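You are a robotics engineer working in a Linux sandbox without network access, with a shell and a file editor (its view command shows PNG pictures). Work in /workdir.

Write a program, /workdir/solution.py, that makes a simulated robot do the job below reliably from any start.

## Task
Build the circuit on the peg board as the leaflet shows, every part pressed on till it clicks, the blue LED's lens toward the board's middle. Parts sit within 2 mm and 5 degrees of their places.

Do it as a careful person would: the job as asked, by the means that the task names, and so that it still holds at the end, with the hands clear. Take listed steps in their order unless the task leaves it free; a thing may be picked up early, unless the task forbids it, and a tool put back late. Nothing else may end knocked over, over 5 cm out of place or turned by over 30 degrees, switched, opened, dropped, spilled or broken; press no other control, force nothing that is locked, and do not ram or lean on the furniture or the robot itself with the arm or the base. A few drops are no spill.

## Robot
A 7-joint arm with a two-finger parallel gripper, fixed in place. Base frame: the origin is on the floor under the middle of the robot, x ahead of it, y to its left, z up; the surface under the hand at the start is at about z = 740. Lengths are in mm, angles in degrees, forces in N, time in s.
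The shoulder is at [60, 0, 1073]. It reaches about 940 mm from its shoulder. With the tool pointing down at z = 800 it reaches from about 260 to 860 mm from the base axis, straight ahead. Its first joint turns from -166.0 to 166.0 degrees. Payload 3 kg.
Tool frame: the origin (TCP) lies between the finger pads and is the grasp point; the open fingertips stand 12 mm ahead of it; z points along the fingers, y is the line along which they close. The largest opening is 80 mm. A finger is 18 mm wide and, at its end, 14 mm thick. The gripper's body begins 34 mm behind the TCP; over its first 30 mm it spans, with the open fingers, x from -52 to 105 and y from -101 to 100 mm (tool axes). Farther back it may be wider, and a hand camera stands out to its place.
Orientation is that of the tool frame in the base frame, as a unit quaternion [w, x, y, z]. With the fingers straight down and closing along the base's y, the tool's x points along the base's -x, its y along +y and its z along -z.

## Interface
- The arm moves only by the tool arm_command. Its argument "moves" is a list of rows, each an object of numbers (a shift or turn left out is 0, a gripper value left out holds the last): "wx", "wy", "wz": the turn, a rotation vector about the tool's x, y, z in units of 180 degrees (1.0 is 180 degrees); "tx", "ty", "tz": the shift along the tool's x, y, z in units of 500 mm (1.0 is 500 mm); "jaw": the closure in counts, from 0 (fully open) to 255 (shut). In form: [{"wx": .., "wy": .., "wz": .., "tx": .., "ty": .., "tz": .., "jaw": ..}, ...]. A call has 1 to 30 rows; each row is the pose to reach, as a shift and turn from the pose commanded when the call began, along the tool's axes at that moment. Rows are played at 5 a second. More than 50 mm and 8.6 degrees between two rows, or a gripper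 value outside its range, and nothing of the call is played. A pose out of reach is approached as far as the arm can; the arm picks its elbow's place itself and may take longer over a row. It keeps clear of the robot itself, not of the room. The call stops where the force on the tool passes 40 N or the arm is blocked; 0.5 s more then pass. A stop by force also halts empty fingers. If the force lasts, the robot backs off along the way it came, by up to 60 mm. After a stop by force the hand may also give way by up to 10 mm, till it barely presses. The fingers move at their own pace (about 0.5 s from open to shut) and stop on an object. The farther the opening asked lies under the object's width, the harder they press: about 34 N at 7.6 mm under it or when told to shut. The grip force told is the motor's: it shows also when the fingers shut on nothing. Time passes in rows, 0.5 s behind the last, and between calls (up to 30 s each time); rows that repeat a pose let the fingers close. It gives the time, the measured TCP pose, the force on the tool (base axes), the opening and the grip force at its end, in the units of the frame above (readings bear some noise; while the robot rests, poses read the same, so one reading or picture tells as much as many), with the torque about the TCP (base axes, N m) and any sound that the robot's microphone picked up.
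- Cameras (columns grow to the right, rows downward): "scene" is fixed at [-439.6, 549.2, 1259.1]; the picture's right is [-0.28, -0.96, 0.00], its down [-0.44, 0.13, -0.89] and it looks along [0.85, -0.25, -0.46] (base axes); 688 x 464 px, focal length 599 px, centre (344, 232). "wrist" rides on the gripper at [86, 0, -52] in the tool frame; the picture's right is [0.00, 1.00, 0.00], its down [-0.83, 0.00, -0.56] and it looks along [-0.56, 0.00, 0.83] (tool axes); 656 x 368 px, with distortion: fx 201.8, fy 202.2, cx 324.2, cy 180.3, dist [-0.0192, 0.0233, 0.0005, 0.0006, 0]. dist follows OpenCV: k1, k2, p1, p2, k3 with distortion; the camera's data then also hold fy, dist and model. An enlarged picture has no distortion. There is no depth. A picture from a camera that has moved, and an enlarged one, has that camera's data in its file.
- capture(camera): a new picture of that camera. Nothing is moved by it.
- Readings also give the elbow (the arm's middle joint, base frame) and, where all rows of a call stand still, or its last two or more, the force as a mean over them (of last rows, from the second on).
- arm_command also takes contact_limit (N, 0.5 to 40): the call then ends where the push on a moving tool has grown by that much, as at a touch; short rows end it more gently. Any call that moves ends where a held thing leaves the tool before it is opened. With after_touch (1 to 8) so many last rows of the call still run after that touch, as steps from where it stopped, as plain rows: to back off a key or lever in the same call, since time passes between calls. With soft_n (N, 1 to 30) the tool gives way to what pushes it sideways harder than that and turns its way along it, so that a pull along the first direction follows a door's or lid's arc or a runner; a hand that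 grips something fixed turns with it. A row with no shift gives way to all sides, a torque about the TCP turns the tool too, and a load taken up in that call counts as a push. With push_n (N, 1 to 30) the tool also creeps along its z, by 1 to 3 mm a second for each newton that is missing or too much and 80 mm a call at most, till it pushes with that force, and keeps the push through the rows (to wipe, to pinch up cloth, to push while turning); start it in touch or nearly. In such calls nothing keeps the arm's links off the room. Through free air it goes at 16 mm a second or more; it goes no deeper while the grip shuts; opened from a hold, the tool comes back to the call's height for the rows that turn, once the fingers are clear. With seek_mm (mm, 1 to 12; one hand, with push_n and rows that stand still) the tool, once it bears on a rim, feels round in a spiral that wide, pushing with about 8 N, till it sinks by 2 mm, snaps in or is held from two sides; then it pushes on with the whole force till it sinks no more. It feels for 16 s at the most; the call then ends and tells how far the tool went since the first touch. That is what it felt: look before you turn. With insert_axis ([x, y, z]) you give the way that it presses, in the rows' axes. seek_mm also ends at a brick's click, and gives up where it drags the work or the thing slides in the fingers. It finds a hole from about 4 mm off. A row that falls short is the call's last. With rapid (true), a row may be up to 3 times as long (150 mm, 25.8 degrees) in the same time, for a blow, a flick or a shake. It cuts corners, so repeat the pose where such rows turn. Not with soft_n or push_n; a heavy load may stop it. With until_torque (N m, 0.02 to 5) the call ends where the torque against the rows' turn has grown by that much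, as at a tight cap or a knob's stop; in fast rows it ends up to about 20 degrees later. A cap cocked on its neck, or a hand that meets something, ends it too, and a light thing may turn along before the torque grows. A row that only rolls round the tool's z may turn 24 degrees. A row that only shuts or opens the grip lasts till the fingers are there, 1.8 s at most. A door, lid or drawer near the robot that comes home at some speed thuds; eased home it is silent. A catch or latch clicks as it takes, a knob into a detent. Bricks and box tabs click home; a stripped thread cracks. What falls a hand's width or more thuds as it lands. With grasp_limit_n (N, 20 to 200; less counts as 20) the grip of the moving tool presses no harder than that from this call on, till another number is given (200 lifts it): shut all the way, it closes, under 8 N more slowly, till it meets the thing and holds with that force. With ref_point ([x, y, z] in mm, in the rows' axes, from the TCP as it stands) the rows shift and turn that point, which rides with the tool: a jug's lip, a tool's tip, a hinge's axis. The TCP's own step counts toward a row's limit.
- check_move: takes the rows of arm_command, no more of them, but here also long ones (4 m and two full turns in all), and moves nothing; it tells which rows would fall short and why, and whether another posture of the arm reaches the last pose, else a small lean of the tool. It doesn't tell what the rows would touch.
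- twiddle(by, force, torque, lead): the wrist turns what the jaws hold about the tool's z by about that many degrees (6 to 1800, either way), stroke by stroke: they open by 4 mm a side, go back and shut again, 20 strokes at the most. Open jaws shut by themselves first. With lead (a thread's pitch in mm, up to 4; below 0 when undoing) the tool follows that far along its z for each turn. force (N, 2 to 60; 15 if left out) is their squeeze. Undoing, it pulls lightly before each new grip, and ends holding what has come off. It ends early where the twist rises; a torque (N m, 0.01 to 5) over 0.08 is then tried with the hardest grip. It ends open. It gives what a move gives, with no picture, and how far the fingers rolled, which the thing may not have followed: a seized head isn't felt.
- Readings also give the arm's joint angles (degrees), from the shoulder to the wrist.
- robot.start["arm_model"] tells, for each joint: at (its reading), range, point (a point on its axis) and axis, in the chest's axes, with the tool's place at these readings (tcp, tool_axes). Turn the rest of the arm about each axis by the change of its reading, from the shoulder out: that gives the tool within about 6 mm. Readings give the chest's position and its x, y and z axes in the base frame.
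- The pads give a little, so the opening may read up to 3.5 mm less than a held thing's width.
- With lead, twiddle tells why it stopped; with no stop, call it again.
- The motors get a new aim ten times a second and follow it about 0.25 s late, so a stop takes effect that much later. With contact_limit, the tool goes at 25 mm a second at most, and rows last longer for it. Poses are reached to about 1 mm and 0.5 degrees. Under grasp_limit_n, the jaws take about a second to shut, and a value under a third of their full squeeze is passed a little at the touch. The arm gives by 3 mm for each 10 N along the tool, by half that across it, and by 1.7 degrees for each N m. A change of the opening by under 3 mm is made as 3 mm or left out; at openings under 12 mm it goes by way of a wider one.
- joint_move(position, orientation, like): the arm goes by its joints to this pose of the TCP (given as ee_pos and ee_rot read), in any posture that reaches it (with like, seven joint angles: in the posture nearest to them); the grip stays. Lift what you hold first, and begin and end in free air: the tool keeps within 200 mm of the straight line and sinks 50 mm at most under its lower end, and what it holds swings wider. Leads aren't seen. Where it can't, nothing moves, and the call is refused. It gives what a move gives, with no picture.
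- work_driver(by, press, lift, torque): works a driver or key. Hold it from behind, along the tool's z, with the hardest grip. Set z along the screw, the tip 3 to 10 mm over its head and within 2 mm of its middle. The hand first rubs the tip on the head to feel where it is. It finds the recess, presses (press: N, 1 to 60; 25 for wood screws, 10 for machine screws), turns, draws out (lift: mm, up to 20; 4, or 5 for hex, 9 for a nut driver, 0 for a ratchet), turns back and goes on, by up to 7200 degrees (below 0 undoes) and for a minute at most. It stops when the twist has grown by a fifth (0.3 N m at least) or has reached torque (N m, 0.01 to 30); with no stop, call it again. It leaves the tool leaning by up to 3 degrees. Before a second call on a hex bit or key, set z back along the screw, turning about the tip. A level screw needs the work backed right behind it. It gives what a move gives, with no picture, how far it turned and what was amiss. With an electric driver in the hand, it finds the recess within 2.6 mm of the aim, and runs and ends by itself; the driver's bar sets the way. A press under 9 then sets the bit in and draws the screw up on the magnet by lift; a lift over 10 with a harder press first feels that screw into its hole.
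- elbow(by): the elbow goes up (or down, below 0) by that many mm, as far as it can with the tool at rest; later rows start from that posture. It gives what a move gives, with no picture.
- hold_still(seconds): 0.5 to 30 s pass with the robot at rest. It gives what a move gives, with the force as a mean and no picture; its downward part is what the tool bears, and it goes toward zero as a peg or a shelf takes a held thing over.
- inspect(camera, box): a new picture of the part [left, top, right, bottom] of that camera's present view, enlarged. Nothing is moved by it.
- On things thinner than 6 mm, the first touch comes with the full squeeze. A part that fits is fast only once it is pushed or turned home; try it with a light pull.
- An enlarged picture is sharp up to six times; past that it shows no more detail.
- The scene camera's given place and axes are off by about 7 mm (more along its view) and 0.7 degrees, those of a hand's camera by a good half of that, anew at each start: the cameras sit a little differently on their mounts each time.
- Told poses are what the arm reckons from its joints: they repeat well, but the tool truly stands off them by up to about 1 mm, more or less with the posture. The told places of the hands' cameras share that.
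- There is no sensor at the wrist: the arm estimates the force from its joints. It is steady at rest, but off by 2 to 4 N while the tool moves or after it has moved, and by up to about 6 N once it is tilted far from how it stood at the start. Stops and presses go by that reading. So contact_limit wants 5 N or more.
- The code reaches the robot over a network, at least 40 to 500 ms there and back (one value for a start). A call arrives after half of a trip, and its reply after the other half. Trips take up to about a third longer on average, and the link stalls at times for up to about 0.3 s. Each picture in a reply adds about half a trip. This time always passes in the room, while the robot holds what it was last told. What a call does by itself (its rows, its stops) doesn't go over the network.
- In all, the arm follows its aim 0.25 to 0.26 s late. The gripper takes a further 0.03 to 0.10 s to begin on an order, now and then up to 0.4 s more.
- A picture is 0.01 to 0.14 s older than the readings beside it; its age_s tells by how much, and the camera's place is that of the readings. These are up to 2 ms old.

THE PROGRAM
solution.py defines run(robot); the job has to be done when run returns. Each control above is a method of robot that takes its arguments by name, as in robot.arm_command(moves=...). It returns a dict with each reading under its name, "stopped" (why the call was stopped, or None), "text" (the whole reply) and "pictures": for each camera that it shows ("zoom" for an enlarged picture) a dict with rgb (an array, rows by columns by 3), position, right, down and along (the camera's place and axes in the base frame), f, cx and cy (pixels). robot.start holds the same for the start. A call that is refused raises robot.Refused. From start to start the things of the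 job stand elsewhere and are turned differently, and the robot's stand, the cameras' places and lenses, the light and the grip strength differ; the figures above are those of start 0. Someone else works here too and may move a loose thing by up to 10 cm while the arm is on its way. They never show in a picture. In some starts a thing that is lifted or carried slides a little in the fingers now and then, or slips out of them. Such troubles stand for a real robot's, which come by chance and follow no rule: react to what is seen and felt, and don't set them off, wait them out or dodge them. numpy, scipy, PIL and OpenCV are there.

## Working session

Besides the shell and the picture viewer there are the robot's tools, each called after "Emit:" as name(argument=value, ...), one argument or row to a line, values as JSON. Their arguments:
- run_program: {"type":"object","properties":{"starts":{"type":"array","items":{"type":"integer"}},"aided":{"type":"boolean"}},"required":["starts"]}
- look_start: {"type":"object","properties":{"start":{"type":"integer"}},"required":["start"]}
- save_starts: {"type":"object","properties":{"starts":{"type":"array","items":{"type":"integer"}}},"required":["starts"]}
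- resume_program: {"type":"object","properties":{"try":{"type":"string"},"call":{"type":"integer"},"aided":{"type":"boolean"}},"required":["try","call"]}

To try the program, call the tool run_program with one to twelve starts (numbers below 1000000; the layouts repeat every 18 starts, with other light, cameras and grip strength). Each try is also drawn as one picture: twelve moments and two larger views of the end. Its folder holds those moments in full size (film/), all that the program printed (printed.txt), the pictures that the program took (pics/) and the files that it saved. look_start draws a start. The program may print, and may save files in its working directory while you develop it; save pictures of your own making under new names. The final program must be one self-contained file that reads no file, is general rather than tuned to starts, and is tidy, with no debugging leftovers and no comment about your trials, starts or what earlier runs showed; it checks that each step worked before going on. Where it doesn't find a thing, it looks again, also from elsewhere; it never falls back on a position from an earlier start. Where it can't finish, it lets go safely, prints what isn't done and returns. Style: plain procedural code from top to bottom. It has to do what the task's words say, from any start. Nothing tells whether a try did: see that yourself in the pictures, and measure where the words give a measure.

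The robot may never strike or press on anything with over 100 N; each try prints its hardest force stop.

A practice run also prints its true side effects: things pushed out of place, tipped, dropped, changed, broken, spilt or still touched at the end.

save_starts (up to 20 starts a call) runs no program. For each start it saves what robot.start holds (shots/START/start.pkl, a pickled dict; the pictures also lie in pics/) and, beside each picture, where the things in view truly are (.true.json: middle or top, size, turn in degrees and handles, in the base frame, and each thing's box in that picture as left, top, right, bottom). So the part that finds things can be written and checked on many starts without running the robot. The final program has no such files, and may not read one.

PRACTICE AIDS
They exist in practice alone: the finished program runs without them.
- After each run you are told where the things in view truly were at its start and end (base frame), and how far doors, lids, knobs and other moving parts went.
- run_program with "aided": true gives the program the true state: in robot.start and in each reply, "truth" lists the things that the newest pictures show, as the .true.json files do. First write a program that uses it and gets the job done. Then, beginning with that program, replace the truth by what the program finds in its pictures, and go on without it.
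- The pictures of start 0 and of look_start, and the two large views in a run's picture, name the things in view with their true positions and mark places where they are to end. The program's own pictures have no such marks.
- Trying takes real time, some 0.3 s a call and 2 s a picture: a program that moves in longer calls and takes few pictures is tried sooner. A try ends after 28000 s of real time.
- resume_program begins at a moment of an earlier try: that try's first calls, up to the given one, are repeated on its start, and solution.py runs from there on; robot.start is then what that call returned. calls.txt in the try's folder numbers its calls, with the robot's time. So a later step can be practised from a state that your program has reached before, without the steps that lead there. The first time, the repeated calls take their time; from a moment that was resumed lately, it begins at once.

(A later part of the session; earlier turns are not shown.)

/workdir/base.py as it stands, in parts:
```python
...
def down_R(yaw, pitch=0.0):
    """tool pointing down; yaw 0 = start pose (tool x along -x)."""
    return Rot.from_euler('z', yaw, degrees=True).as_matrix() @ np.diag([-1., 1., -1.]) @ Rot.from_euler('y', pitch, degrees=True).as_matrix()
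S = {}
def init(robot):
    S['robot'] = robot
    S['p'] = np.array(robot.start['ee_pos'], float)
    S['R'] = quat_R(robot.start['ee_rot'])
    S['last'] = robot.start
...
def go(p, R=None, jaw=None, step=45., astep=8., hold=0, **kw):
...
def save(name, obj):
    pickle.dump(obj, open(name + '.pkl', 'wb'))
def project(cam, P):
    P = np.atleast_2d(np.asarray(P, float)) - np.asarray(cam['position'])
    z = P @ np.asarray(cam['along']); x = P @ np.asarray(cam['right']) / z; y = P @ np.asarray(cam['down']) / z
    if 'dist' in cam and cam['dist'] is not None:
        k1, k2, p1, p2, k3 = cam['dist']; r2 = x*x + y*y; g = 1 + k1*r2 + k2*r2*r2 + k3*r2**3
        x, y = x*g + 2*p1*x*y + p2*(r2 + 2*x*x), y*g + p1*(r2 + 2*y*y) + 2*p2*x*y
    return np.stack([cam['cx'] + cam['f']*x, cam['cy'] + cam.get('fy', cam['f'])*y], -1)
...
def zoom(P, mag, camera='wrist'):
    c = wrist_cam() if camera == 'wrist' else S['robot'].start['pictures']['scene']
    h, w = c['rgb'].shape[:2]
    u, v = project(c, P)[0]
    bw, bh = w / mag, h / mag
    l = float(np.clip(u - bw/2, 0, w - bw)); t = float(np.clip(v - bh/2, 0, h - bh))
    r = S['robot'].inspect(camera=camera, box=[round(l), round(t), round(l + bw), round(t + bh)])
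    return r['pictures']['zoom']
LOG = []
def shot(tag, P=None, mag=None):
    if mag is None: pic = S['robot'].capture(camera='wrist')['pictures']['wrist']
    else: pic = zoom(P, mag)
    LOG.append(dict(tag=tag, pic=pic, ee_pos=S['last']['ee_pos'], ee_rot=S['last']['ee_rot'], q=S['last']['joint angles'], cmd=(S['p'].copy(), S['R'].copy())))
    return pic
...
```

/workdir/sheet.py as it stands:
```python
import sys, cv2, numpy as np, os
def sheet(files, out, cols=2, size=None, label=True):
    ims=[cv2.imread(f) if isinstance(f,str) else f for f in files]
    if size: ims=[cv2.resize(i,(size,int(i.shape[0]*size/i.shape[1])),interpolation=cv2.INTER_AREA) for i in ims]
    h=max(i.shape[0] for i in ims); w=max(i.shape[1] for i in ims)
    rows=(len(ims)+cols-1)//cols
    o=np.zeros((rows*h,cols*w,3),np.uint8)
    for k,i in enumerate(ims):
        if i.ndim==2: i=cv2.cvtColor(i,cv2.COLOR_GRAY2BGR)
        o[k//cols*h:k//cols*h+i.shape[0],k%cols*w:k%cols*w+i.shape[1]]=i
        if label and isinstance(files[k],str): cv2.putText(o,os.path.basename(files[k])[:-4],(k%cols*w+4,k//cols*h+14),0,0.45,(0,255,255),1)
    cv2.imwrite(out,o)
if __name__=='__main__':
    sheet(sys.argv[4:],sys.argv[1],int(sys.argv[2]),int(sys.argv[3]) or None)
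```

View /workdir/view/a.png

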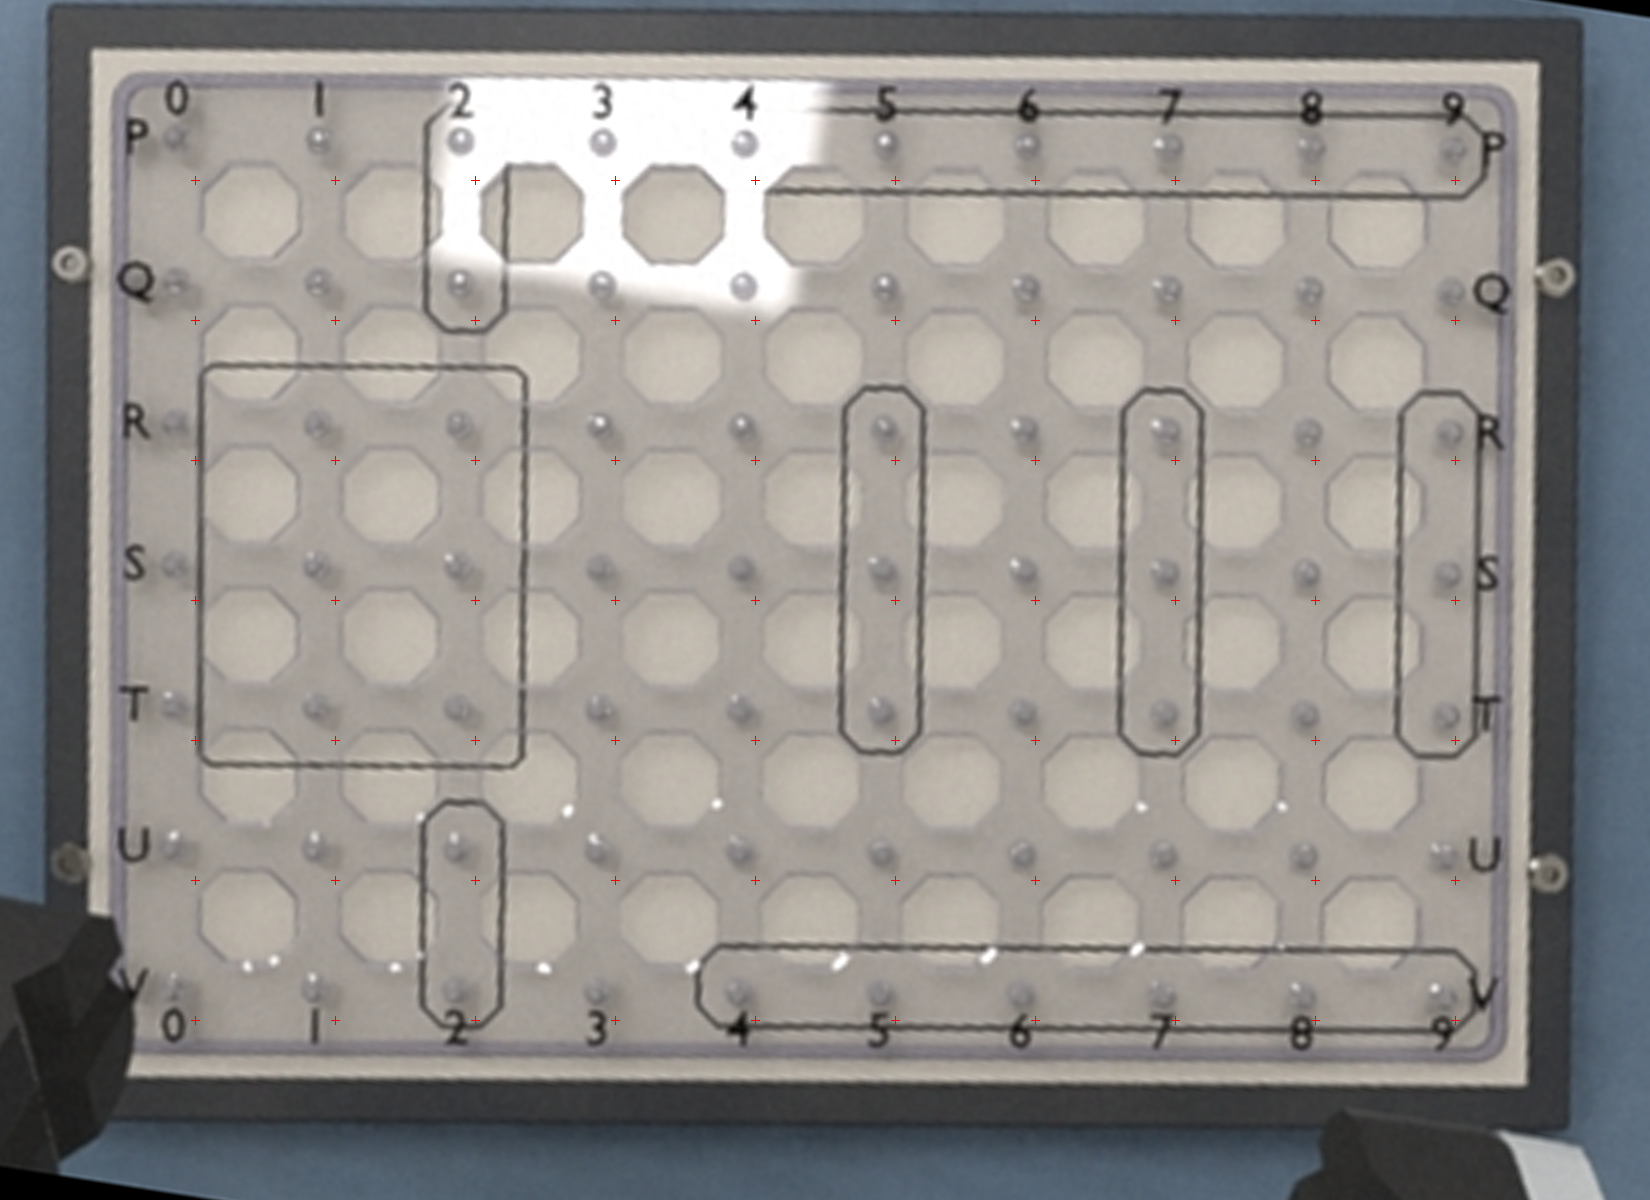

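```bash
cd /workdir; cat > vis.py <<'EOF'
import numpy as np, cv2
from scipy.spatial.transform import Rotation as Rot
from scipy.optimize import least_squares

def pose(p=(0,0,0), R=None):
    T = np.eye(4); T[:3,3] = p
    if R is not None: T[:3,:3] = R
    return T
def turn(axis, deg): return pose(R=Rot.from_euler(axis, deg, degrees=True).as_matrix())
def step(v): return pose(v[:3], Rot.from_rotvec(v[3:6], degrees=True).as_matrix())
def unstep(T): return np.r_[T[:3,3], Rot.from_matrix(T[:3,:3]).as_rotvec(degrees=True)]
inv = np.linalg.inv
def apply(T, P): return np.asarray(P, float) @ T[:3,:3].T + T[:3,3]
def view_of(pic):
    A = np.stack([pic['right'], pic['down'], pic['along']], 1)
    return dict(T=pose(pic['position'], Rot.from_matrix(A).as_matrix()), f=pic['f'], c=np.array([pic['cx'], pic['cy']]), rgb=pic['rgb'], img=pic['rgb'].astype(np.float32))
def pixels(view, M, P):
    Q = apply(M, P)
    return view['c'] + view['f'] * Q[...,:2] / np.maximum(Q[...,2:], 1e-3)
def sample(img, uv):
    uv = uv.astype(np.float32)
    return cv2.remap(img, uv[...,0], uv[...,1], cv2.INTER_LINEAR, borderMode=cv2.BORDER_REPLICATE)

GREY = (1/3, 1/3, 1/3); RED = (1,0,0); GREEN = (0,1,0); BLUE = (0,0,1)
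def edges(poly, z, tint, width=0., gap=2., closed=True, margin=0.6):
    """rows: point, outward normal, tint (inside minus outside), line width"""
    poly = np.asarray(poly, float); out = []
    for a, b in zip(poly, np.roll(poly, -1, 0)) if closed else zip(poly[:-1], poly[1:]):
        L = np.linalg.norm(b - a); t = (b - a) / L
        n = max(1, int((L - 2*margin) / gap + 0.5))
        for k in range(n):
            p = a + t * (margin + (L - 2*margin) * (k + .5) / n)
            out.append([*p, z, t[0], t[1], 0, t[1], -t[0], 0, *tint, width])
    return np.array(out)
def octagon(hx, hy, c, at=(0,0)):
    return np.array([(hx,-hy+c),(hx,hy-c),(hx-c,hy),(-hx+c,hy),(-hx,hy-c),(-hx,-hy+c),(-hx+c,-hy),(hx-c,-hy)]) + at
def box2(hx, hy, at=(0,0)): return np.array([(hx,-hy),(hx,hy),(-hx,hy),(-hx,-hy)]) + np.array(at,float)
def ring(r, at, z, tint, n=16):
    a = (np.arange(n)+.5) * 2*np.pi/n
    return np.array([[at[0]+r*np.cos(t), at[1]+r*np.sin(t), z, -np.sin(t), np.cos(t), 0, np.cos(t), np.sin(t), 0, *tint, 0] for t in a])

def match(view, M, E, reach, floor=0.06):
    """per edge sample: matched pixel, image normal, strength (0 where nothing is found). reach in mm"""
    uv = pixels(view, M, E[:,:3])
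    t = pixels(view, M, E[:,:3] + 0.1*E[:,3:6]) - uv
    o = (pixels(view, M, E[:,:3] + 0.1*E[:,6:9]) - uv) * 10
    n = np.stack([t[:,1], -t[:,0]], 1); n /= np.linalg.norm(n, axis=1, keepdims=True) + 1e-9
    k = (n*o).sum(1); n *= np.where(k<0,-1,1)[:,None]; k = np.abs(k)
    scale = view['f'] / np.maximum(apply(M, E[:,:3])[:,2], 1)
    R = np.maximum(reach*scale, 1.5)
    m = int(np.clip(np.ceil(2*np.median(R)), 4, 60))
    s = np.linspace(-1, 1, 2*m+1)[None] * R[:,None]
    line = E[:,12] > 0
    w = np.where(line, np.maximum(1.6, E[:,12]*k*0.9), 1.0)
    tt = np.stack([-n[:,1], n[:,0]], 1)
    def prof(d):
        q = uv[:,None] + (s + d[:,None])[...,None] * n[:,None]
        c = sum(sample(view['img'], q + a*tt[:,None]) for a in (-1.2, 0, 1.2)) / 3
        return (c * E[:,None,9:12]).sum(2), np.abs(c * E[:,None,9:12]).sum(2)
    (a, la), (b, lb), (c, lc) = prof(-w), prof(0*w), prof(w)
    resp = np.where(line[:,None], b - (a+c)/2 - np.abs(a-c)/4, a - c)
    sm = np.where(line[:,None], b - (a+c)/2, a - c)
    resp = resp / ((la+lc).mean(1, keepdims=True)/2 + 20)
    inner = resp[:,1:-1]
    peak = (sm[:,1:-1] >= sm[:,:-2]) & (sm[:,1:-1] >= sm[:,2:])
    j = np.argmax(np.where(peak, np.minimum(inner, 0.3+0.2*inner) * (1 - 0.4*np.linspace(-1,1,2*m+1)[1:-1]**2), -1), 1) + 1
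    i = np.arange(len(E))
    y0, y1, y2 = sm[i,j-1], sm[i,j], sm[i,j+1]
    d = s[i,j] + np.clip(0.5*(y0-y2)/np.minimum(y0-2*y1+y2, -1e-6), -.5, .5) * R/m
    h, wd = view['img'].shape[:2]
    q = uv + d[:,None]*n
    ok = (q[:,0]>3)&(q[:,0]<wd-4)&(q[:,1]>3)&(q[:,1]<h-4)&(resp[i,j]>floor)&peak[i,j-1]
    return q, n, np.where(ok, resp[i,j], 0)
def draw(view, M, E, q=None, st=None, up=2):
    im = cv2.resize(view['rgb'][:,:,::-1], None, fx=up, fy=up, interpolation=cv2.INTER_CUBIC)
    uv = pixels(view, M, E[:,:3])
    for k, p in enumerate(uv):
        if np.abs(p).max() > 3000: continue
        good = st is None or (st[k] > 0 and np.linalg.norm(q[k]-p) < 1)
        cv2.circle(im, tuple(int(round(16*((x+.5)*up-.5))) for x in p), 20, (0,255,0) if good else (0,0,255), -1, cv2.LINE_AA, 4)
    return im
def ortho(view, M, w, h, s, z=0.):
    u,v=np.meshgrid((np.arange(int(w*s))+.5)/s-w/2, h/2-(np.arange(int(h*s))+.5)/s)
    uv=pixels(view,M,np.stack([u,v,0*u+z],-1)).astype(np.float32)
    return cv2.remap(view['rgb'],uv[...,0],uv[...,1],cv2.INTER_CUBIC)
EOF
cat > an3.py <<'EOF'
from vis import *
import pickle
from sheet import sheet
from base import quat_R
np.set_printoptions(precision=3,suppress=True,linewidth=200)
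L=pickle.load(open('runs/005_start0/log.pkl','rb'))
V=[view_of(e['pic']) for e in L[:19]]
def peg(c,r): return np.array([(c-4.5)*28,(3-r)*28.])
D=tuple(-x for x in GREY)
g0=dict(hw=8.,end=8.4,ch=4.,bx0=-121.7,bx1=-57.3,by=39.7,sx=145.,sy=103.,sz=-4.,sox=0.,soy=0.)
def model(g):
    E=[]
    for c0,r0,c1,r1 in [(2,0,2,1),(2,5,2,6),(4,0,9,0),(4,6,9,6),(5,2,5,4),(7,2,7,4),(9,2,9,4)]:
        a,b=peg(c0,r0),peg(c1,r1); h=np.abs(a-b)/2
        hx,hy=(h[0]+g['end'],g['hw']) if h[0] else (g['hw'],h[1]+g['end'])
        E.append((octagon(hx,hy,g['ch'],(a+b)/2),0,D,.7))
    E.append((box2((g['bx1']-g['bx0'])/2,g['by'],((g['bx1']+g['bx0'])/2,0)),0,D,.7))
    E.append((box2(g['sx'],g['sy'],(g['sox'],g['soy'])),g['sz'],GREY,0))
    return E
def fixed_edges(g):
    out=[]
    for (p,z,t,w),(p0,_,_,_) in zip(model(g),model(g0)):
        for k in range(len(p)):
            a,b=p[k],p[(k+1)%len(p)]; n=max(1,int(np.linalg.norm(p0[k]-p0[(k+1)%len(p)])/4))
            tt=(b-a)/np.linalg.norm(b-a); f=(np.arange(n)+1)/(n+1)
            out.append(np.c_[a+f[:,None]*(b-a),np.tile([z,*tt,0,tt[1],-tt[0],0,*t,w],(n,1))])
    return np.vstack(out)
if __name__=='__main__':
    B=pose([408,313,755])@turn('z',54)
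    keys=list(g0)
    g=dict(g0); C=np.eye(4)
    for reach,ids,geo in [(9,[0,4,7],0),(6,[0,4,7],0),(6,range(11),0),(3,range(11),0),(2,range(19),1),(1,range(19),1),(.8,range(19),1)]:
        E=fixed_edges(g)
        Ms={i:match(V[i],inv(V[i]['T']@C)@B,E,reach) for i in ids}
        def res(x):
            gg=dict(zip(keys,x[12:])) if geo else g
            P=fixed_edges(gg)[:,:3] if geo else E[:,:3]; r=[]
            for i in ids:
                q,n,st=Ms[i]; ok=st>0
                r.append(((pixels(V[i],inv(V[i]['T']@C@step(x[6:12]))@B@step(x[:6]),P[ok])-q[ok])*n[ok]).sum(1))
            return np.concatenate(r+[x[6:12]*.1])
        s=least_squares(res,np.r_[np.zeros(12),[g[k] for k in keys] if geo else []],loss='cauchy',f_scale=max(.5,reach/3))
        B=B@step(s.x[:6]); C=C@step(s.x[6:12])
        if geo: g=dict(zip(keys,s.x[12:]))
        print(reach,len(s.fun),np.median(np.abs(s.fun)),unstep(B),unstep(C))
    print({k:round(float(v),2) for k,v in g.items()})
    # free per-view poses
    Mv=[inv(v['T']@C)@B for v in V]
    for it in range(3):
        E=fixed_edges(g)
        Ms=[match(v,M,E,.8) for v,M in zip(V,Mv)]
        def res(x):
            P=fixed_edges(dict(zip(keys,x[6*19:])))[:,:3]
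            return np.concatenate([((pixels(v,M@step(x[6*i:6*i+6]),P[st>0])-q[st>0])*n[st>0]).sum(1) for i,(v,M,(q,n,st)) in enumerate(zip(V,Mv,Ms))]+[x[:6*19]*.01])
        s=least_squares(res,np.r_[np.zeros(6*19),[g[k] for k in keys]],loss='cauchy',f_scale=.3,max_nfev=8)
        Mv=[M@step(s.x[6*i:6*i+6]) for i,M in enumerate(Mv)]; g=dict(zip(keys,s.x[6*19:]))
        print(np.median(np.abs(s.fun)),{k:round(float(v),2) for k,v in g.items()})
    for v,M in zip(V,Mv): print(unstep(inv(v['T']@C)@B@inv(M)), unstep(inv(B)@v['T']@C@M))
    pickle.dump((B,C,g,Mv),open('cal0.pkl','wb'))
    E=fixed_edges(g)
    sheet([draw(V[i],Mv[i],E,*match(V[i],Mv[i],E,.8)[::2],up=1) for i in (1,4,12,17)],'view/a.png',2)
EOF
time python3 an3.py
```

```text
9 1890 0.7394755336065713 [408.127 312.99  755.525  -0.3     0.289  74.63 ] [  4.129   2.309   1.298  -0.29    0.194 -21.015]
6 1902 0.7155614064360891 [408.117 313.053 752.467  -0.178   0.294  62.265] [ 2.418  2.611  4.719 -0.467  0.344 -8.704]
6 6512 0.7480426224182183 [407.953 313.139 753.956  -0.05    0.182  55.379] [ 2.013  1.594  2.475 -0.717  0.348 -1.884]
3 6562 0.5756438235975696 [407.948 313.127 753.692  -0.132   0.332  54.225] [ 1.828  0.826  2.602 -0.862  0.366 -0.713]
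2 7022 0.18485064080187918 [408.055 313.242 753.095  -0.065  -0.042  53.638] [ 1.644  1.866  1.451 -0.676  0.376 -0.101]
1 7520 0.1722103832798939 [408.062 313.257 753.086  -0.064  -0.024  53.651] [ 1.683  2.024  1.452 -0.647  0.37  -0.112]
0.8 7517 0.17635449551735566 [408.063 313.259 753.087  -0.063  -0.022  53.649] [ 1.677  2.035  1.448 -0.645  0.371 -0.11 ]
{'hw': 8.0, 'end': 8.53, 'ch': 4.11, 'bx0': -122.86, 'bx1': -58.07, 'by': 40.06, 'sx': 144.88, 'sy': 103.0, 'sz': 0.25, 'sox': 0.01, 'soy': 0.01}
0.10159704740619445 {'hw': 8.0, 'end': 8.54, 'ch': 4.1, 'bx0': -122.86, 'bx1': -58.04, 'by': 40.05, 'sx': 144.95, 'sy': 103.0, 'sz': 0.18, 'sox': 0.02, 'soy': 0.01}
0.09670112722254456 {'hw': 8.0, 'end': 8.55, 'ch': 4.11, 'bx0': -122.86, 'bx1': -58.05, 'by': 40.04, 'sx': 144.95, 'sy': 103.0, 'sz': 0.18, 'sox': 0.01, 'soy': 0.01}
0.09600595230543757 {'hw': 8.0, 'end': 8.55, 'ch': 4.11, 'bx0': -122.87, 'bx1': -58.07, 'by': 40.05, 'sx': 144.94, 'sy': 103.0, 'sz': 0.2, 'sox': 0.01, 'soy': 0.01}
[ 0.78   0.447 -0.007  0.056 -0.104  0.009] [-0.122 -0.184 -0.024  0.104 -0.055  0.01 ]
[ 0.608  0.642 -0.174  0.085 -0.118 -0.044] [-0.052  0.02  -0.271  0.124 -0.084  0.03 ]
[ 0.203  0.528  0.096  0.081 -0.029  0.018] [-0.122  0.072  0.01  -0.057 -0.059  0.031]
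[ 0.001  0.647 -0.011  0.134 -0.016  0.03 ] [ 0.067 -0.074  0.009 -0.132  0.024  0.033]
[ 0.487  0.508 -0.085  0.089 -0.074  0.011] [-0.091  0.05  -0.102 -0.099 -0.06   0.012]
[ 0.551  0.472 -0.105  0.112 -0.089 -0.016] [ 0.172  0.067 -0.036  0.139 -0.017  0.037]
[ 0.638  0.927 -0.097  0.184 -0.121 -0.032] [-0.002  0.104 -0.084  0.183  0.119  0.042]
[ 0.712  1.062  0.015  0.15  -0.158 -0.001] [-0.12  -0.272 -0.015  0.149  0.159  0.001]
[ 0.536  0.997  0.007  0.155 -0.058  0.021] [ 0.26   0.109 -0.089  0.049  0.153  0.043]
[ 0.664  0.493  0.287  0.103 -0.065  0.026] [ 0.127 -0.324  0.249  0.071 -0.103  0.007]
[ 0.402  0.371 -0.276  0.07  -0.078 -0.021] [ 0.2    0.014 -0.211  0.071 -0.069  0.041]
[ 0.736  0.319 -0.4    0.092 -0.257 -0.047] [ 0.048  0.1   -0.034  0.258 -0.09  -0.043]
[ 0.189  0.303 -0.155  0.095 -0.071 -0.004] [ 0.03   0.059 -0.062  0.072 -0.094 -0.003]
[ 0.327 -0.146 -0.1   -0.043 -0.061 -0.055] [ 0.042 -0.106 -0.047  0.062  0.044 -0.054]
[-0.017  0.206 -0.052  0.076 -0.015  0.006] [ 0.069  0.071 -0.07   0.016 -0.076  0.006]
[ 0.39  -0.406 -0.23  -0.07  -0.074 -0.02 ] [ 0.18  -0.093 -0.04   0.074  0.07  -0.018]
[ 0.065 -0.204 -0.17  -0.08  -0.042  0.016] [-0.06   0.054 -0.064  0.042  0.08   0.017]
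[-0.373  0.845 -0.226  0.135  0.022 -0.095] [-0.047  0.103 -0.064  0.045 -0.134 -0.088]
[-1.676  0.892 -0.823  0.205  0.278 -0.107] [-0.124  0.222 -0.079 -0.143 -0.205 -0.261]
real	0m6.422s
user	0m9.734s
sys	0m0.304s
```

View /workdir/view/a.png

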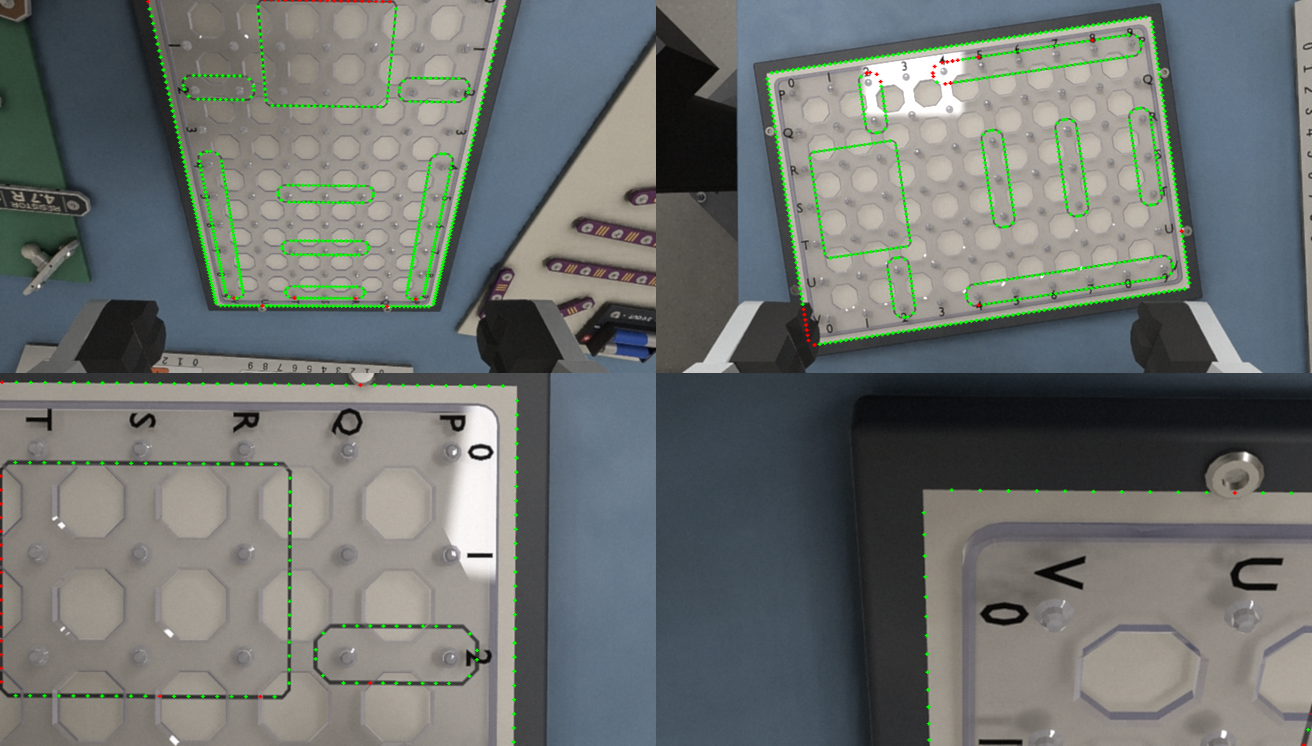

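```bash
cd /workdir; cat > an4.py <<'EOF'
from an3 import *
B,C,g,Mv=pickle.load(open('cal0.pkl','rb'))
E=fixed_edges(g)
Ms=[match(v,M,E,.8) for v,M in zip(V,Mv)]
def res(x):
    out=[]
    for i,(v,M,(q,n,st)) in enumerate(zip(V,Mv,Ms)):
        vv=dict(f=v['f']*(1+x[-1]/100),c=v['c']+x[-3:-1])
        out.append(((pixels(vv,M@step(x[6*i:6*i+6]),E[st>0,:3])-q[st>0])*n[st>0]).sum(1))
    return np.concatenate(out)
s=least_squares(res,np.zeros(6*19+3),loss='cauchy',f_scale=.3); print(s.x[-3:],np.median(abs(s.fun)))
for mode in ('cam','ee'):
    def res(x):
        out=[]
        for i,(v,(q,n,st)) in enumerate(zip(V,Ms)):
            vv=dict(f=v['f']*(1+x[-1]/100),c=v['c']+x[-3:-1])
            T=v['T'].copy()
            if mode=='ee': T[:3,3]=np.array(L[i]['ee_pos'])+T[:3,:3]@np.array([0,-(86.4*.827-53*.562),-(86.4*.562+53*.827)])
            out.append(((pixels(vv,inv(T@C@step(x[6:12]))@B@step(x[:6]),E[st>0,:3])-q[st>0])*n[st>0]).sum(1))
        return np.concatenate(out)
    s=least_squares(res,np.zeros(15),loss='cauchy',f_scale=.3); print(mode,s.x[-3:],np.median(abs(s.fun)),unstep(B@step(s.x[:6])),unstep(C@step(s.x[6:12])))
for e in L[:24]:
    p=e['pic']; A=view_of(p)['T'][:3,:3]
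    print(p['position']-np.array(e['ee_pos'])-A@np.array([0,-(86.4*.827-53*.562),-(86.4*.562+53*.827)]), e['ee_pos'])
EOF
python3 an4.py
```

```text
[-0.376 -0.338  0.021] 0.09351688323961513
cam [-0.612 -0.913 -0.025] 0.16361106456878305 [408.055 313.246 753.206  -0.057  -0.007  53.638] [ 1.917  2.304  1.414 -0.482  0.252 -0.105]
ee [-0.533 -0.307  0.164] 0.17131126014782652 [407.575 312.707 752.055  -0.031   0.022  53.638] [ 1.767  1.887  1.878 -0.521  0.274 -0.099]
[ 0.138 -0.213 -0.037] [432.0, 346.0, 993.4]
[ 0.633  0.472 -0.118] [359.1, 245.9, 951.4]
[0.478 0.621 0.113] [324.8, 312.9, 951.1]
[ 0.554  0.612 -0.116] [349.4, 371.0, 951.1]
[-0.049  0.847 -0.102] [437.5, 283.4, 964.3]
[0.626 0.611 0.019] [422.3, 231.9, 950.9]
[0.388 0.575 0.022] [474.9, 264.1, 950.7]
[0.862 0.029 0.096] [374.7, 336.9, 963.8]
[ 0.81   1.005 -0.061] [451.9, 328.9, 962.7]
[ 0.084 -0.22   0.279] [465.1, 391.8, 944.4]
[ 1.002  0.602 -0.308] [339.8, 219.9, 934.4]
[0.142 0.33  0.198] [414.0, 235.6, 863.8]
[ 0.532  0.113 -0.011] [332.7, 294.5, 864.0]
[0.418 0.004 0.382] [472.5, 316.5, 863.7]
[ 0.517 -0.151  0.298] [391.1, 375.8, 863.7]
[0.161 0.183 0.186] [531.6, 397.1, 863.4]
[ 0.061 -0.017  0.286] [450.8, 456.4, 863.6]
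[ 0.483  0.477 -0.139] [392.6, 129.2, 842.5]
[ 0.25   0.595 -0.148] [238.7, 241.0, 842.1]
[0.215 0.417 0.246] [296.1, 652.1, 843.2]
[0.728 0.376 0.017] [245.1, 605.1, 846.7]
[ 0.83   0.739 -0.08 ] [285.5, 603.2, 847.8]
[ 0.187  0.11  -0.029] [277.3, 570.2, 840.2]
[ 0.795  0.699 -0.012] [226.9, 521.5, 843.7]
```

```bash
cd /workdir; sed -i "s/c=np.array(\[pic\['cx'\], pic\['cy'\]\])/c=np.array([pic['cx'], pic['cy']])-.5/" vis.py; python3 an3.py | sed -n 7,11p; cat > an5.py <<'EOF'
from vis import *
import pickle
from sheet import sheet
np.set_printoptions(precision=2,suppress=True,linewidth=200)
L=pickle.load(open('runs/005_start0/log.pkl','rb'))
B,C,g,Mv=pickle.load(open('cal0.pkl','rb'))
def views(tag):
    V=[view_of(e['pic']) for e in L if e['tag']==tag]
    for v in V: v['T']=v['T']@C
    return V
def poly_edges(p,n,z,t,w=0,closed=True):
    out=[]
    for k in range(len(p) if closed else len(p)-1):
        a,b=p[k],p[(k+1)%len(p)]; m=n[k%len(n)]
        tt=(b-a)/np.linalg.norm(b-a); f=(np.arange(m)+1)/(m+1)
        out.append(np.c_[a+f[:,None]*(b-a),np.tile([z,*tt,0,tt[1],-tt[0],0,*t,w],(m,1))])
    return np.vstack(out)
neg=lambda t:tuple(-x for x in t)
def fit(tag,T,model,g,sched=((3,0),(2,0),(1,0),(.8,1),(.5,1),(.4,1))):
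    V=views(tag); keys=list(g)
    Ms=[inv(v['T'])@T for v in V]; dv=np.zeros((len(V),3))
    for reach,geo in sched:
        E=model(g); m=[match(v,pose(d)@inv(v['T'])@T,E,reach) for v,d in zip(V,dv)]
        def res(x):
            P=model(dict(zip(keys,x[6+3*len(V):])))[:,:3] if geo else E[:,:3]
            D=x[6:6+3*len(V)].reshape(-1,3)
            return np.concatenate([((pixels(v,pose(d)@inv(v['T'])@T@step(x[:6]),P[st>0])-q[st>0])*n[st>0]).sum(1) for v,d,(q,n,st) in zip(V,D,m)]+[D.ravel()*2])
        s=least_squares(res,np.r_[np.zeros(6),dv.ravel(),[g[k] for k in keys] if geo else []],loss='cauchy',f_scale=max(.4,reach))
        T=T@step(s.x[:6]); dv=s.x[6:6+3*len(V)].reshape(-1,3)
        if geo: g=dict(zip(keys,s.x[6+3*len(V):]))
    print(tag,len(s.fun),round(np.median(abs(s.fun)),2),unstep(T),dv.ravel(),{k:round(float(v),2) for k,v in g.items()})
    E=model(g)
    return [draw(v,pose(d)@inv(v['T'])@T,E,*match(v,pose(d)@inv(v['T'])@T,E,.4)[::2],up=1) for v,d in zip(V,dv)],T
def module(ch,line):
    def m(g):
        E=[poly_edges(octagon(g['hx'],g['hy'],g['c']),[4,3,25,3],0,neg(ch))]
        for s in(-1,1):
            E.append(ring(g['r'],(28*s,0),g['wz'],ch))
            E.append(poly_edges(np.array([(s*g['lx'],-7.5),(s*g['lx'],7.5)]),[8],0,line,.6,False))
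        return np.vstack(E)
    return m
def link(n):
    def m(g):
        E=[ring(g['r'],(28*(k-(n-1)/2),0),g['wz'],GREEN) for k in range(n)]
        for k in range(n-1):
            for j in(-1,0,1):
                x=28*(k-(n-2)/2)+j*g['sp']
                E.append(poly_edges(np.array([(x,-3.5),(x,3.5)]),[5],0,GREEN,1.,False))
        E.append(poly_edges(octagon(14*(n-1)+g['e'],g['hy'],g['c']),[2,2,8*n,2],g['oz'],neg(GREEN)))
        return np.vstack(E)
    return m
if __name__=='__main__':
    ims=[]
    g=dict(hx=38,hy=10,c=5.6,r=4.4,wz=.2,lx=21.4)
    for tag,p,yaw,ch,line in [('switch',[675,68,753],-44,GREY,GREY),('fuse',[617,-61,750],-13,BLUE,neg(RED)),('res',[565,103,753],-68,GREY,GREY)]:
        i,T=fit(tag,pose(p)@turn('z',yaw),module(ch,line),g); ims+=i
    g=dict(r=4.4,wz=.2,sp=2.5,e=7,hy=6.5,c=3.5,oz=-1)
    for tag,p,yaw,n in [('six',[249,557,753],-47,6),('three',[195,484,753],152,3),('two',[147,409,753],-154,2)]:
        i,T=fit(tag,pose(p)@turn('z',yaw),link(n),g); ims+=i
    sheet(ims[6:9]+ims[12:18],'view/a.png',3)
EOF
python3 an5.py
```

```text
0.8 7519 0.170185062960323 [408.062 313.256 753.146  -0.057  -0.017  53.641] [ 1.842  2.18   1.394 -0.557  0.28  -0.109]
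{'hw': 8.0, 'end': 8.53, 'ch': 4.11, 'bx0': -122.88, 'bx1': -58.07, 'by': 40.06, 'sx': 144.89, 'sy': 103.01, 'sz': 0.23, 'sox': -0.01, 'soy': 0.0}
0.09998933608281246 {'hw': 8.0, 'end': 8.55, 'ch': 4.11, 'bx0': -122.88, 'bx1': -58.07, 'by': 40.04, 'sx': 144.95, 'sy': 103.01, 'sz': 0.15, 'sox': -0.01, 'soy': 0.01}
0.09393583077507212 {'hw': 8.0, 'end': 8.54, 'ch': 4.11, 'bx0': -122.88, 'bx1': -58.07, 'by': 40.06, 'sx': 144.98, 'sy': 103.02, 'sz': 0.13, 'sox': -0.01, 'soy': 0.01}
0.09343489220573857 {'hw': 8.0, 'end': 8.54, 'ch': 4.11, 'bx0': -122.88, 'bx1': -58.07, 'by': 40.06, 'sx': 144.97, 'sy': 103.02, 'sz': 0.15, 'sox': -0.0, 'soy': 0.01}
switch 361 0.11 [674.98  68.19 753.76   0.74  -0.34 -43.74] [-0.07 -0.07 -0.01  0.16  0.02  0.44 -0.    0.   -0.06] {'hx': 37.56, 'hy': 9.75, 'c': 5.4, 'r': 4.37, 'wz': 0.58, 'lx': 21.41}
fuse 361 0.12 [617.68 -61.1  750.67   0.9   -0.05 -13.15] [-0.09 -0.06  0.01  0.06 -0.09  0.31 -0.05  0.21 -0.1 ] {'hx': 37.58, 'hy': 9.75, 'c': 5.41, 'r': 4.37, 'wz': 0.62, 'lx': 21.42}
res 361 0.11 [565.43 103.14 753.76   0.63  -0.46 -68.45] [-0.02 -0.33 -0.08  0.03  0.15  0.23  0.05 -0.05  0.04] {'hx': 37.52, 'hy': 9.73, 'c': 5.39, 'r': 4.41, 'wz': 0.54, 'lx': 21.41}
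six 770 0.08 [249.73 557.58 753.82   0.85  -0.42 -47.05] [-0.01 -0.05  0.08 -0.05  0.11  0.07  0.06  0.1  -0.01] {'r': 4.44, 'wz': 0.3, 'sp': 3.0, 'e': 7.1, 'hy': 6.54, 'c': 3.57, 'oz': -0.59}
three 395 0.1 [195.03 484.57 753.96  -0.24  -0.77 152.3 ] [ 0.17 -0.12 -0.11 -0.23  0.05  0.17  0.01 -0.03  0.03] {'r': 4.41, 'wz': 0.3, 'sp': 3.0, 'e': 7.07, 'hy': 6.49, 'c': 3.48, 'oz': -0.51}
two 268 0.13 [ 147.46  409.64  753.89   -0.31    0.88 -153.57] [-0.05 -0.23  0.29  0.21  0.01 -0.01 -0.14  0.02 -0.19] {'r': 4.42, 'wz': 0.37, 'sp': 2.98, 'e': 7.12, 'hy': 6.47, 'c': 3.49, 'oz': -0.46}
```

View /workdir/view/a.png

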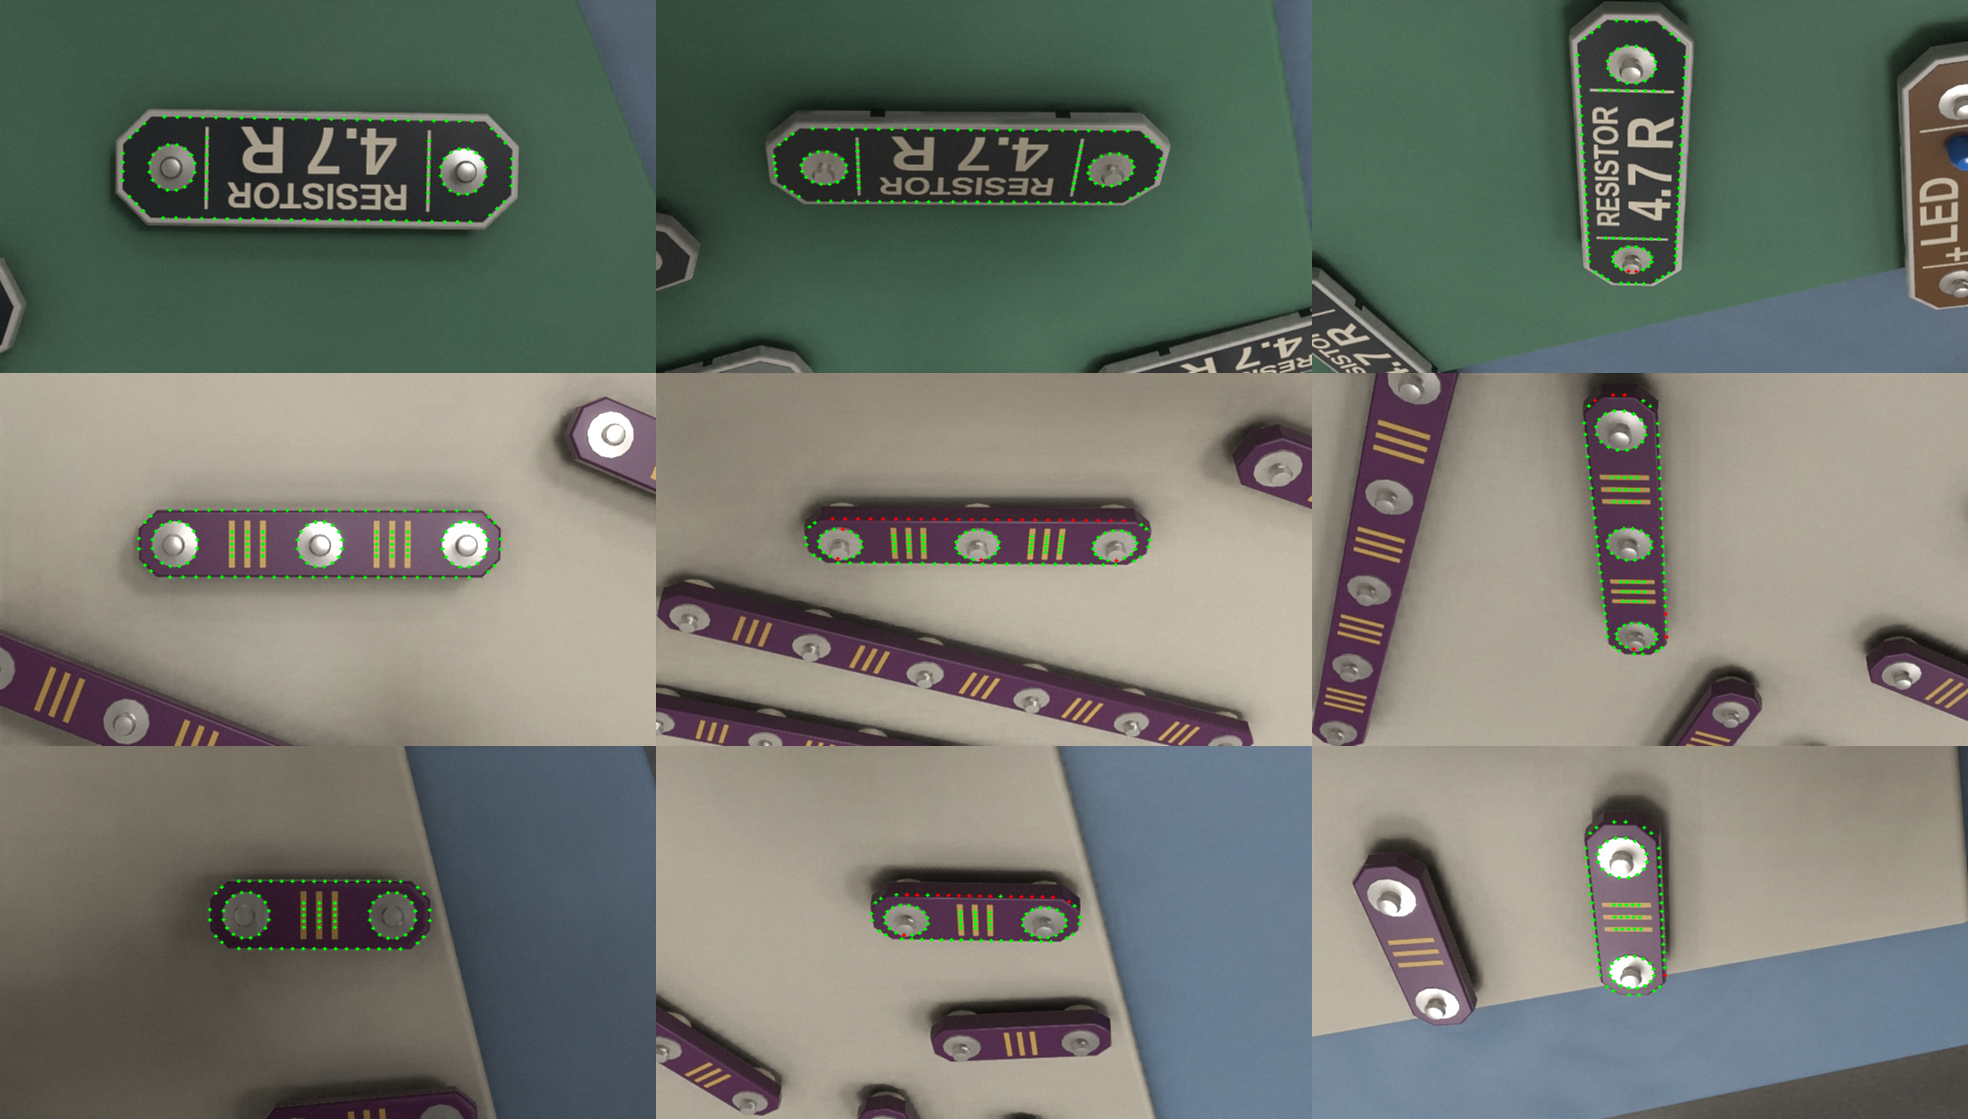

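```bash
cd /workdir; cat > mod0.py <<'EOF'
neg=lambda t:tuple(-x for x in t)
def peg(c,r): return np.array([(c-4.5)*28,(3-r)*28.])
def board_model():
    E=[]
    for c0,r0,c1,r1 in [(2,0,2,1),(2,5,2,6),(4,0,9,0),(4,6,9,6),(5,2,5,4),(7,2,7,4),(9,2,9,4)]:
        a,b=peg(c0,r0),peg(c1,r1); h=np.abs(a-b)/2
        hx,hy=(h[0]+8.54,8) if h[0] else (8,h[1]+8.54)
        E.append(edges(octagon(hx,hy,4.11,(a+b)/2),0,neg(GREY),.7,3))
    E.append(edges(box2(32.4,40.05,(-90.47,0)),0,neg(GREY),.7,3,margin=3))
    E.append(edges(box2(145,103),0.1,GREY,0,4))
    return np.vstack(E)
def link_model(n):
    E=[ring(4.42,(28*(k-(n-1)/2),0),.3,GREEN) for k in range(n)]
    for k in range(n-1):
        for j in(-3,0,3):
            x=28*(k-(n-2)/2)+j
            E.append(edges([(x,-4),(x,4)],0,GREEN,1.,1.5,False))
    return np.vstack(E)
def module_model(ch,line):
    E=[edges(octagon(37.55,9.75,5.4),0,neg(ch))]
    for s in(-1,1):
        E.append(ring(4.38,(28*s,0),.57,ch))
        E.append(edges([(s*21.41,-7.5),(s*21.41,7.5)],0,line,.6,1.5,False))
    return np.vstack(E)
def fit1(views,T,E,sched=(3,2,1,.6,.4),prior=(.01,)*6):
    T0=T
    for reach in sched:
        m=[match(v,inv(v['T'])@T,E,reach) for v in views]
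        def res(x):
            return np.concatenate([((pixels(v,inv(v['T'])@T@step(x),E[st>0,:3])-q[st>0])*n[st>0]).sum(1) for v,(q,n,st) in zip(views,m)]+[unstep(inv(T0)@T@step(x))*prior])
        s=least_squares(res,np.zeros(6),loss='cauchy',f_scale=max(.4,reach)); T=T@step(s.x)
    return T,int((np.abs(s.fun)<.6).sum())
MOUNT=pose([86.2,0,-52.4],np.array([[0,-.827,-.5622],[1,0,0],[0,-.5622,.827]]))
MOUNT[:3,:3]=Rot.from_matrix(MOUNT[:3,:3]).as_matrix()
EOF
cat base.py vis.py mod0.py > solution.py; cat >> solution.py <<'EOF'
np.set_printoptions(precision=2,suppress=True,linewidth=200)
C=step([1.842,2.18,1.394,-0.557,0.28,-0.109])
def look(P,mag,tag='x'):
    v=view_of(shot(tag,P,mag)); v['tool']=v['T']@inv(MOUNT); v['T']=v['T']@C; return v
def brief(tag,r): print(tag,r['stopped'],r['ee_pos'],r['ft_force'],r['torque'],r['opening'],r['gripper_force'],[ (k,r[k]) for k in r if 'sound' in k or 'heard' in k])
def jaw(w): return int(np.clip(round(255*(1-w/80)),0,255))
def rel(D,**kw):
    T=pose(S['p'],S['R'])@D
    return go(T[:3,3],T[:3,:3],**kw)
def run(robot):
    init(robot)
    sc=robot.start['pictures']['scene']; a=sc['along']; dn=sc['down']; rt=sc['right']
    P=sc['position']+620*a
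    go([250,400,1050])
    R=np.stack([rt,np.cross(dn,rt),dn],1); R=Rot.from_matrix(R).as_matrix()
    r=go(P+40*dn,R,jaw=jaw(40)); brief('side',r)
    shot('hand'); LOG[-1]['pic']=zoom(P-40*dn,2,'scene'); shot('hand'); LOG[-1]['pic']=zoom(P+30*dn,6,'scene')
    r=go(P+40*dn,R@turn('z',90)[:3,:3]); brief('side',r)
    shot('hand'); LOG[-1]['pic']=zoom(P-40*dn,2,'scene'); shot('hand'); LOG[-1]['pic']=zoom(P+30*dn,6,'scene')
    go([250,400,1000],down_R(45))
    T=pose([195.03,484.57,753.9])@turn('z',152.3)
    go(T[:3,3]+[0,0,35],down_R(152.3),jaw=jaw(30),hold=1)
    v=look(T[:3,3],2.5); T,n=fit1([v],T,link_model(3)); print('part',unstep(T),n,'tool',unstep(v['tool'])[:3],S['last']['ee_pos'])
    G=pose(T[:3,3]+[0,0,6.],down_R(152.3))
    r=rel(inv(v['tool'])@G,step=10,hold=1); brief('down',r)
    r=go(S['p'],jaw=255,hold=2); brief('shut',r); print(r['text'])
    v=look(T[:3,3],2.5); T2,n=fit1([v],T,link_model(3)); print('part',unstep(T2),n,'in hand',unstep(inv(v['tool'])@T2@turn('y',180)))
    H=inv(v['tool'])@T2
    go(S['p']+[0,0,60])
    B=pose([408.06,313.25,753.15])@turn('z',53.64)
    goal=B@pose([*peg(5,3),11])@turn('z',90)
    G=pose([0,0,14])@goal@inv(H)
    go(G[:3,3]+[0,0,40],G[:3,:3]); go(G[:3,3],G[:3,:3],hold=1)
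    for k in range(3):
        v=look(goal[:3,3]+[0,0,7],1.8)
        B2,n=fit1([v],B,board_model(),(1.5,1,.6)); T2,m=fit1([v],v['tool']@H,link_model(3)); H=inv(v['tool'])@T2
        goal=B2@pose([*peg(5,3),11])@turn('z',90)
        print('board',unstep(inv(B)@B2),n,'in hand',unstep(H@turn('y',180)),m,'off',unstep(inv(goal)@T2))
        G=goal@pose([0,0,6])@inv(H)
        r=rel(inv(v['tool'])@G,hold=1); brief('align',r)
    for k in range(18):
        r=rel(pose([0,0,1]),hold=2); brief('press',r)
        if 'click' in r['text']: print(r['text'])
        if k%3==2:
            v=look(goal[:3,3],1.8); B2,n=fit1([v],B,board_model(),(1.5,1,.6)); T2,m=fit1([v],v['tool']@H,link_model(3)); H=inv(v['tool'])@T2
            print('   in hand',unstep(H@turn('y',180)),m,'on board',unstep(inv(B2@pose([*peg(5,3),0])@turn('z',90))@T2))
        if r['stopped']: break
    go(S['p'],jaw=jaw(22),hold=2)
    go(S['p']+[0,0,30],hold=1)
    v=look(goal[:3,3],2.5); B2,n=fit1([v],B,board_model(),(1.5,1,.6)); T2,m=fit1([v],T2,link_model(3))
    print('on board',unstep(inv(B2@pose([*peg(5,3),0])@turn('z',90))@T2))
    save('log',LOG)
EOF
```

```text
(no output)
```

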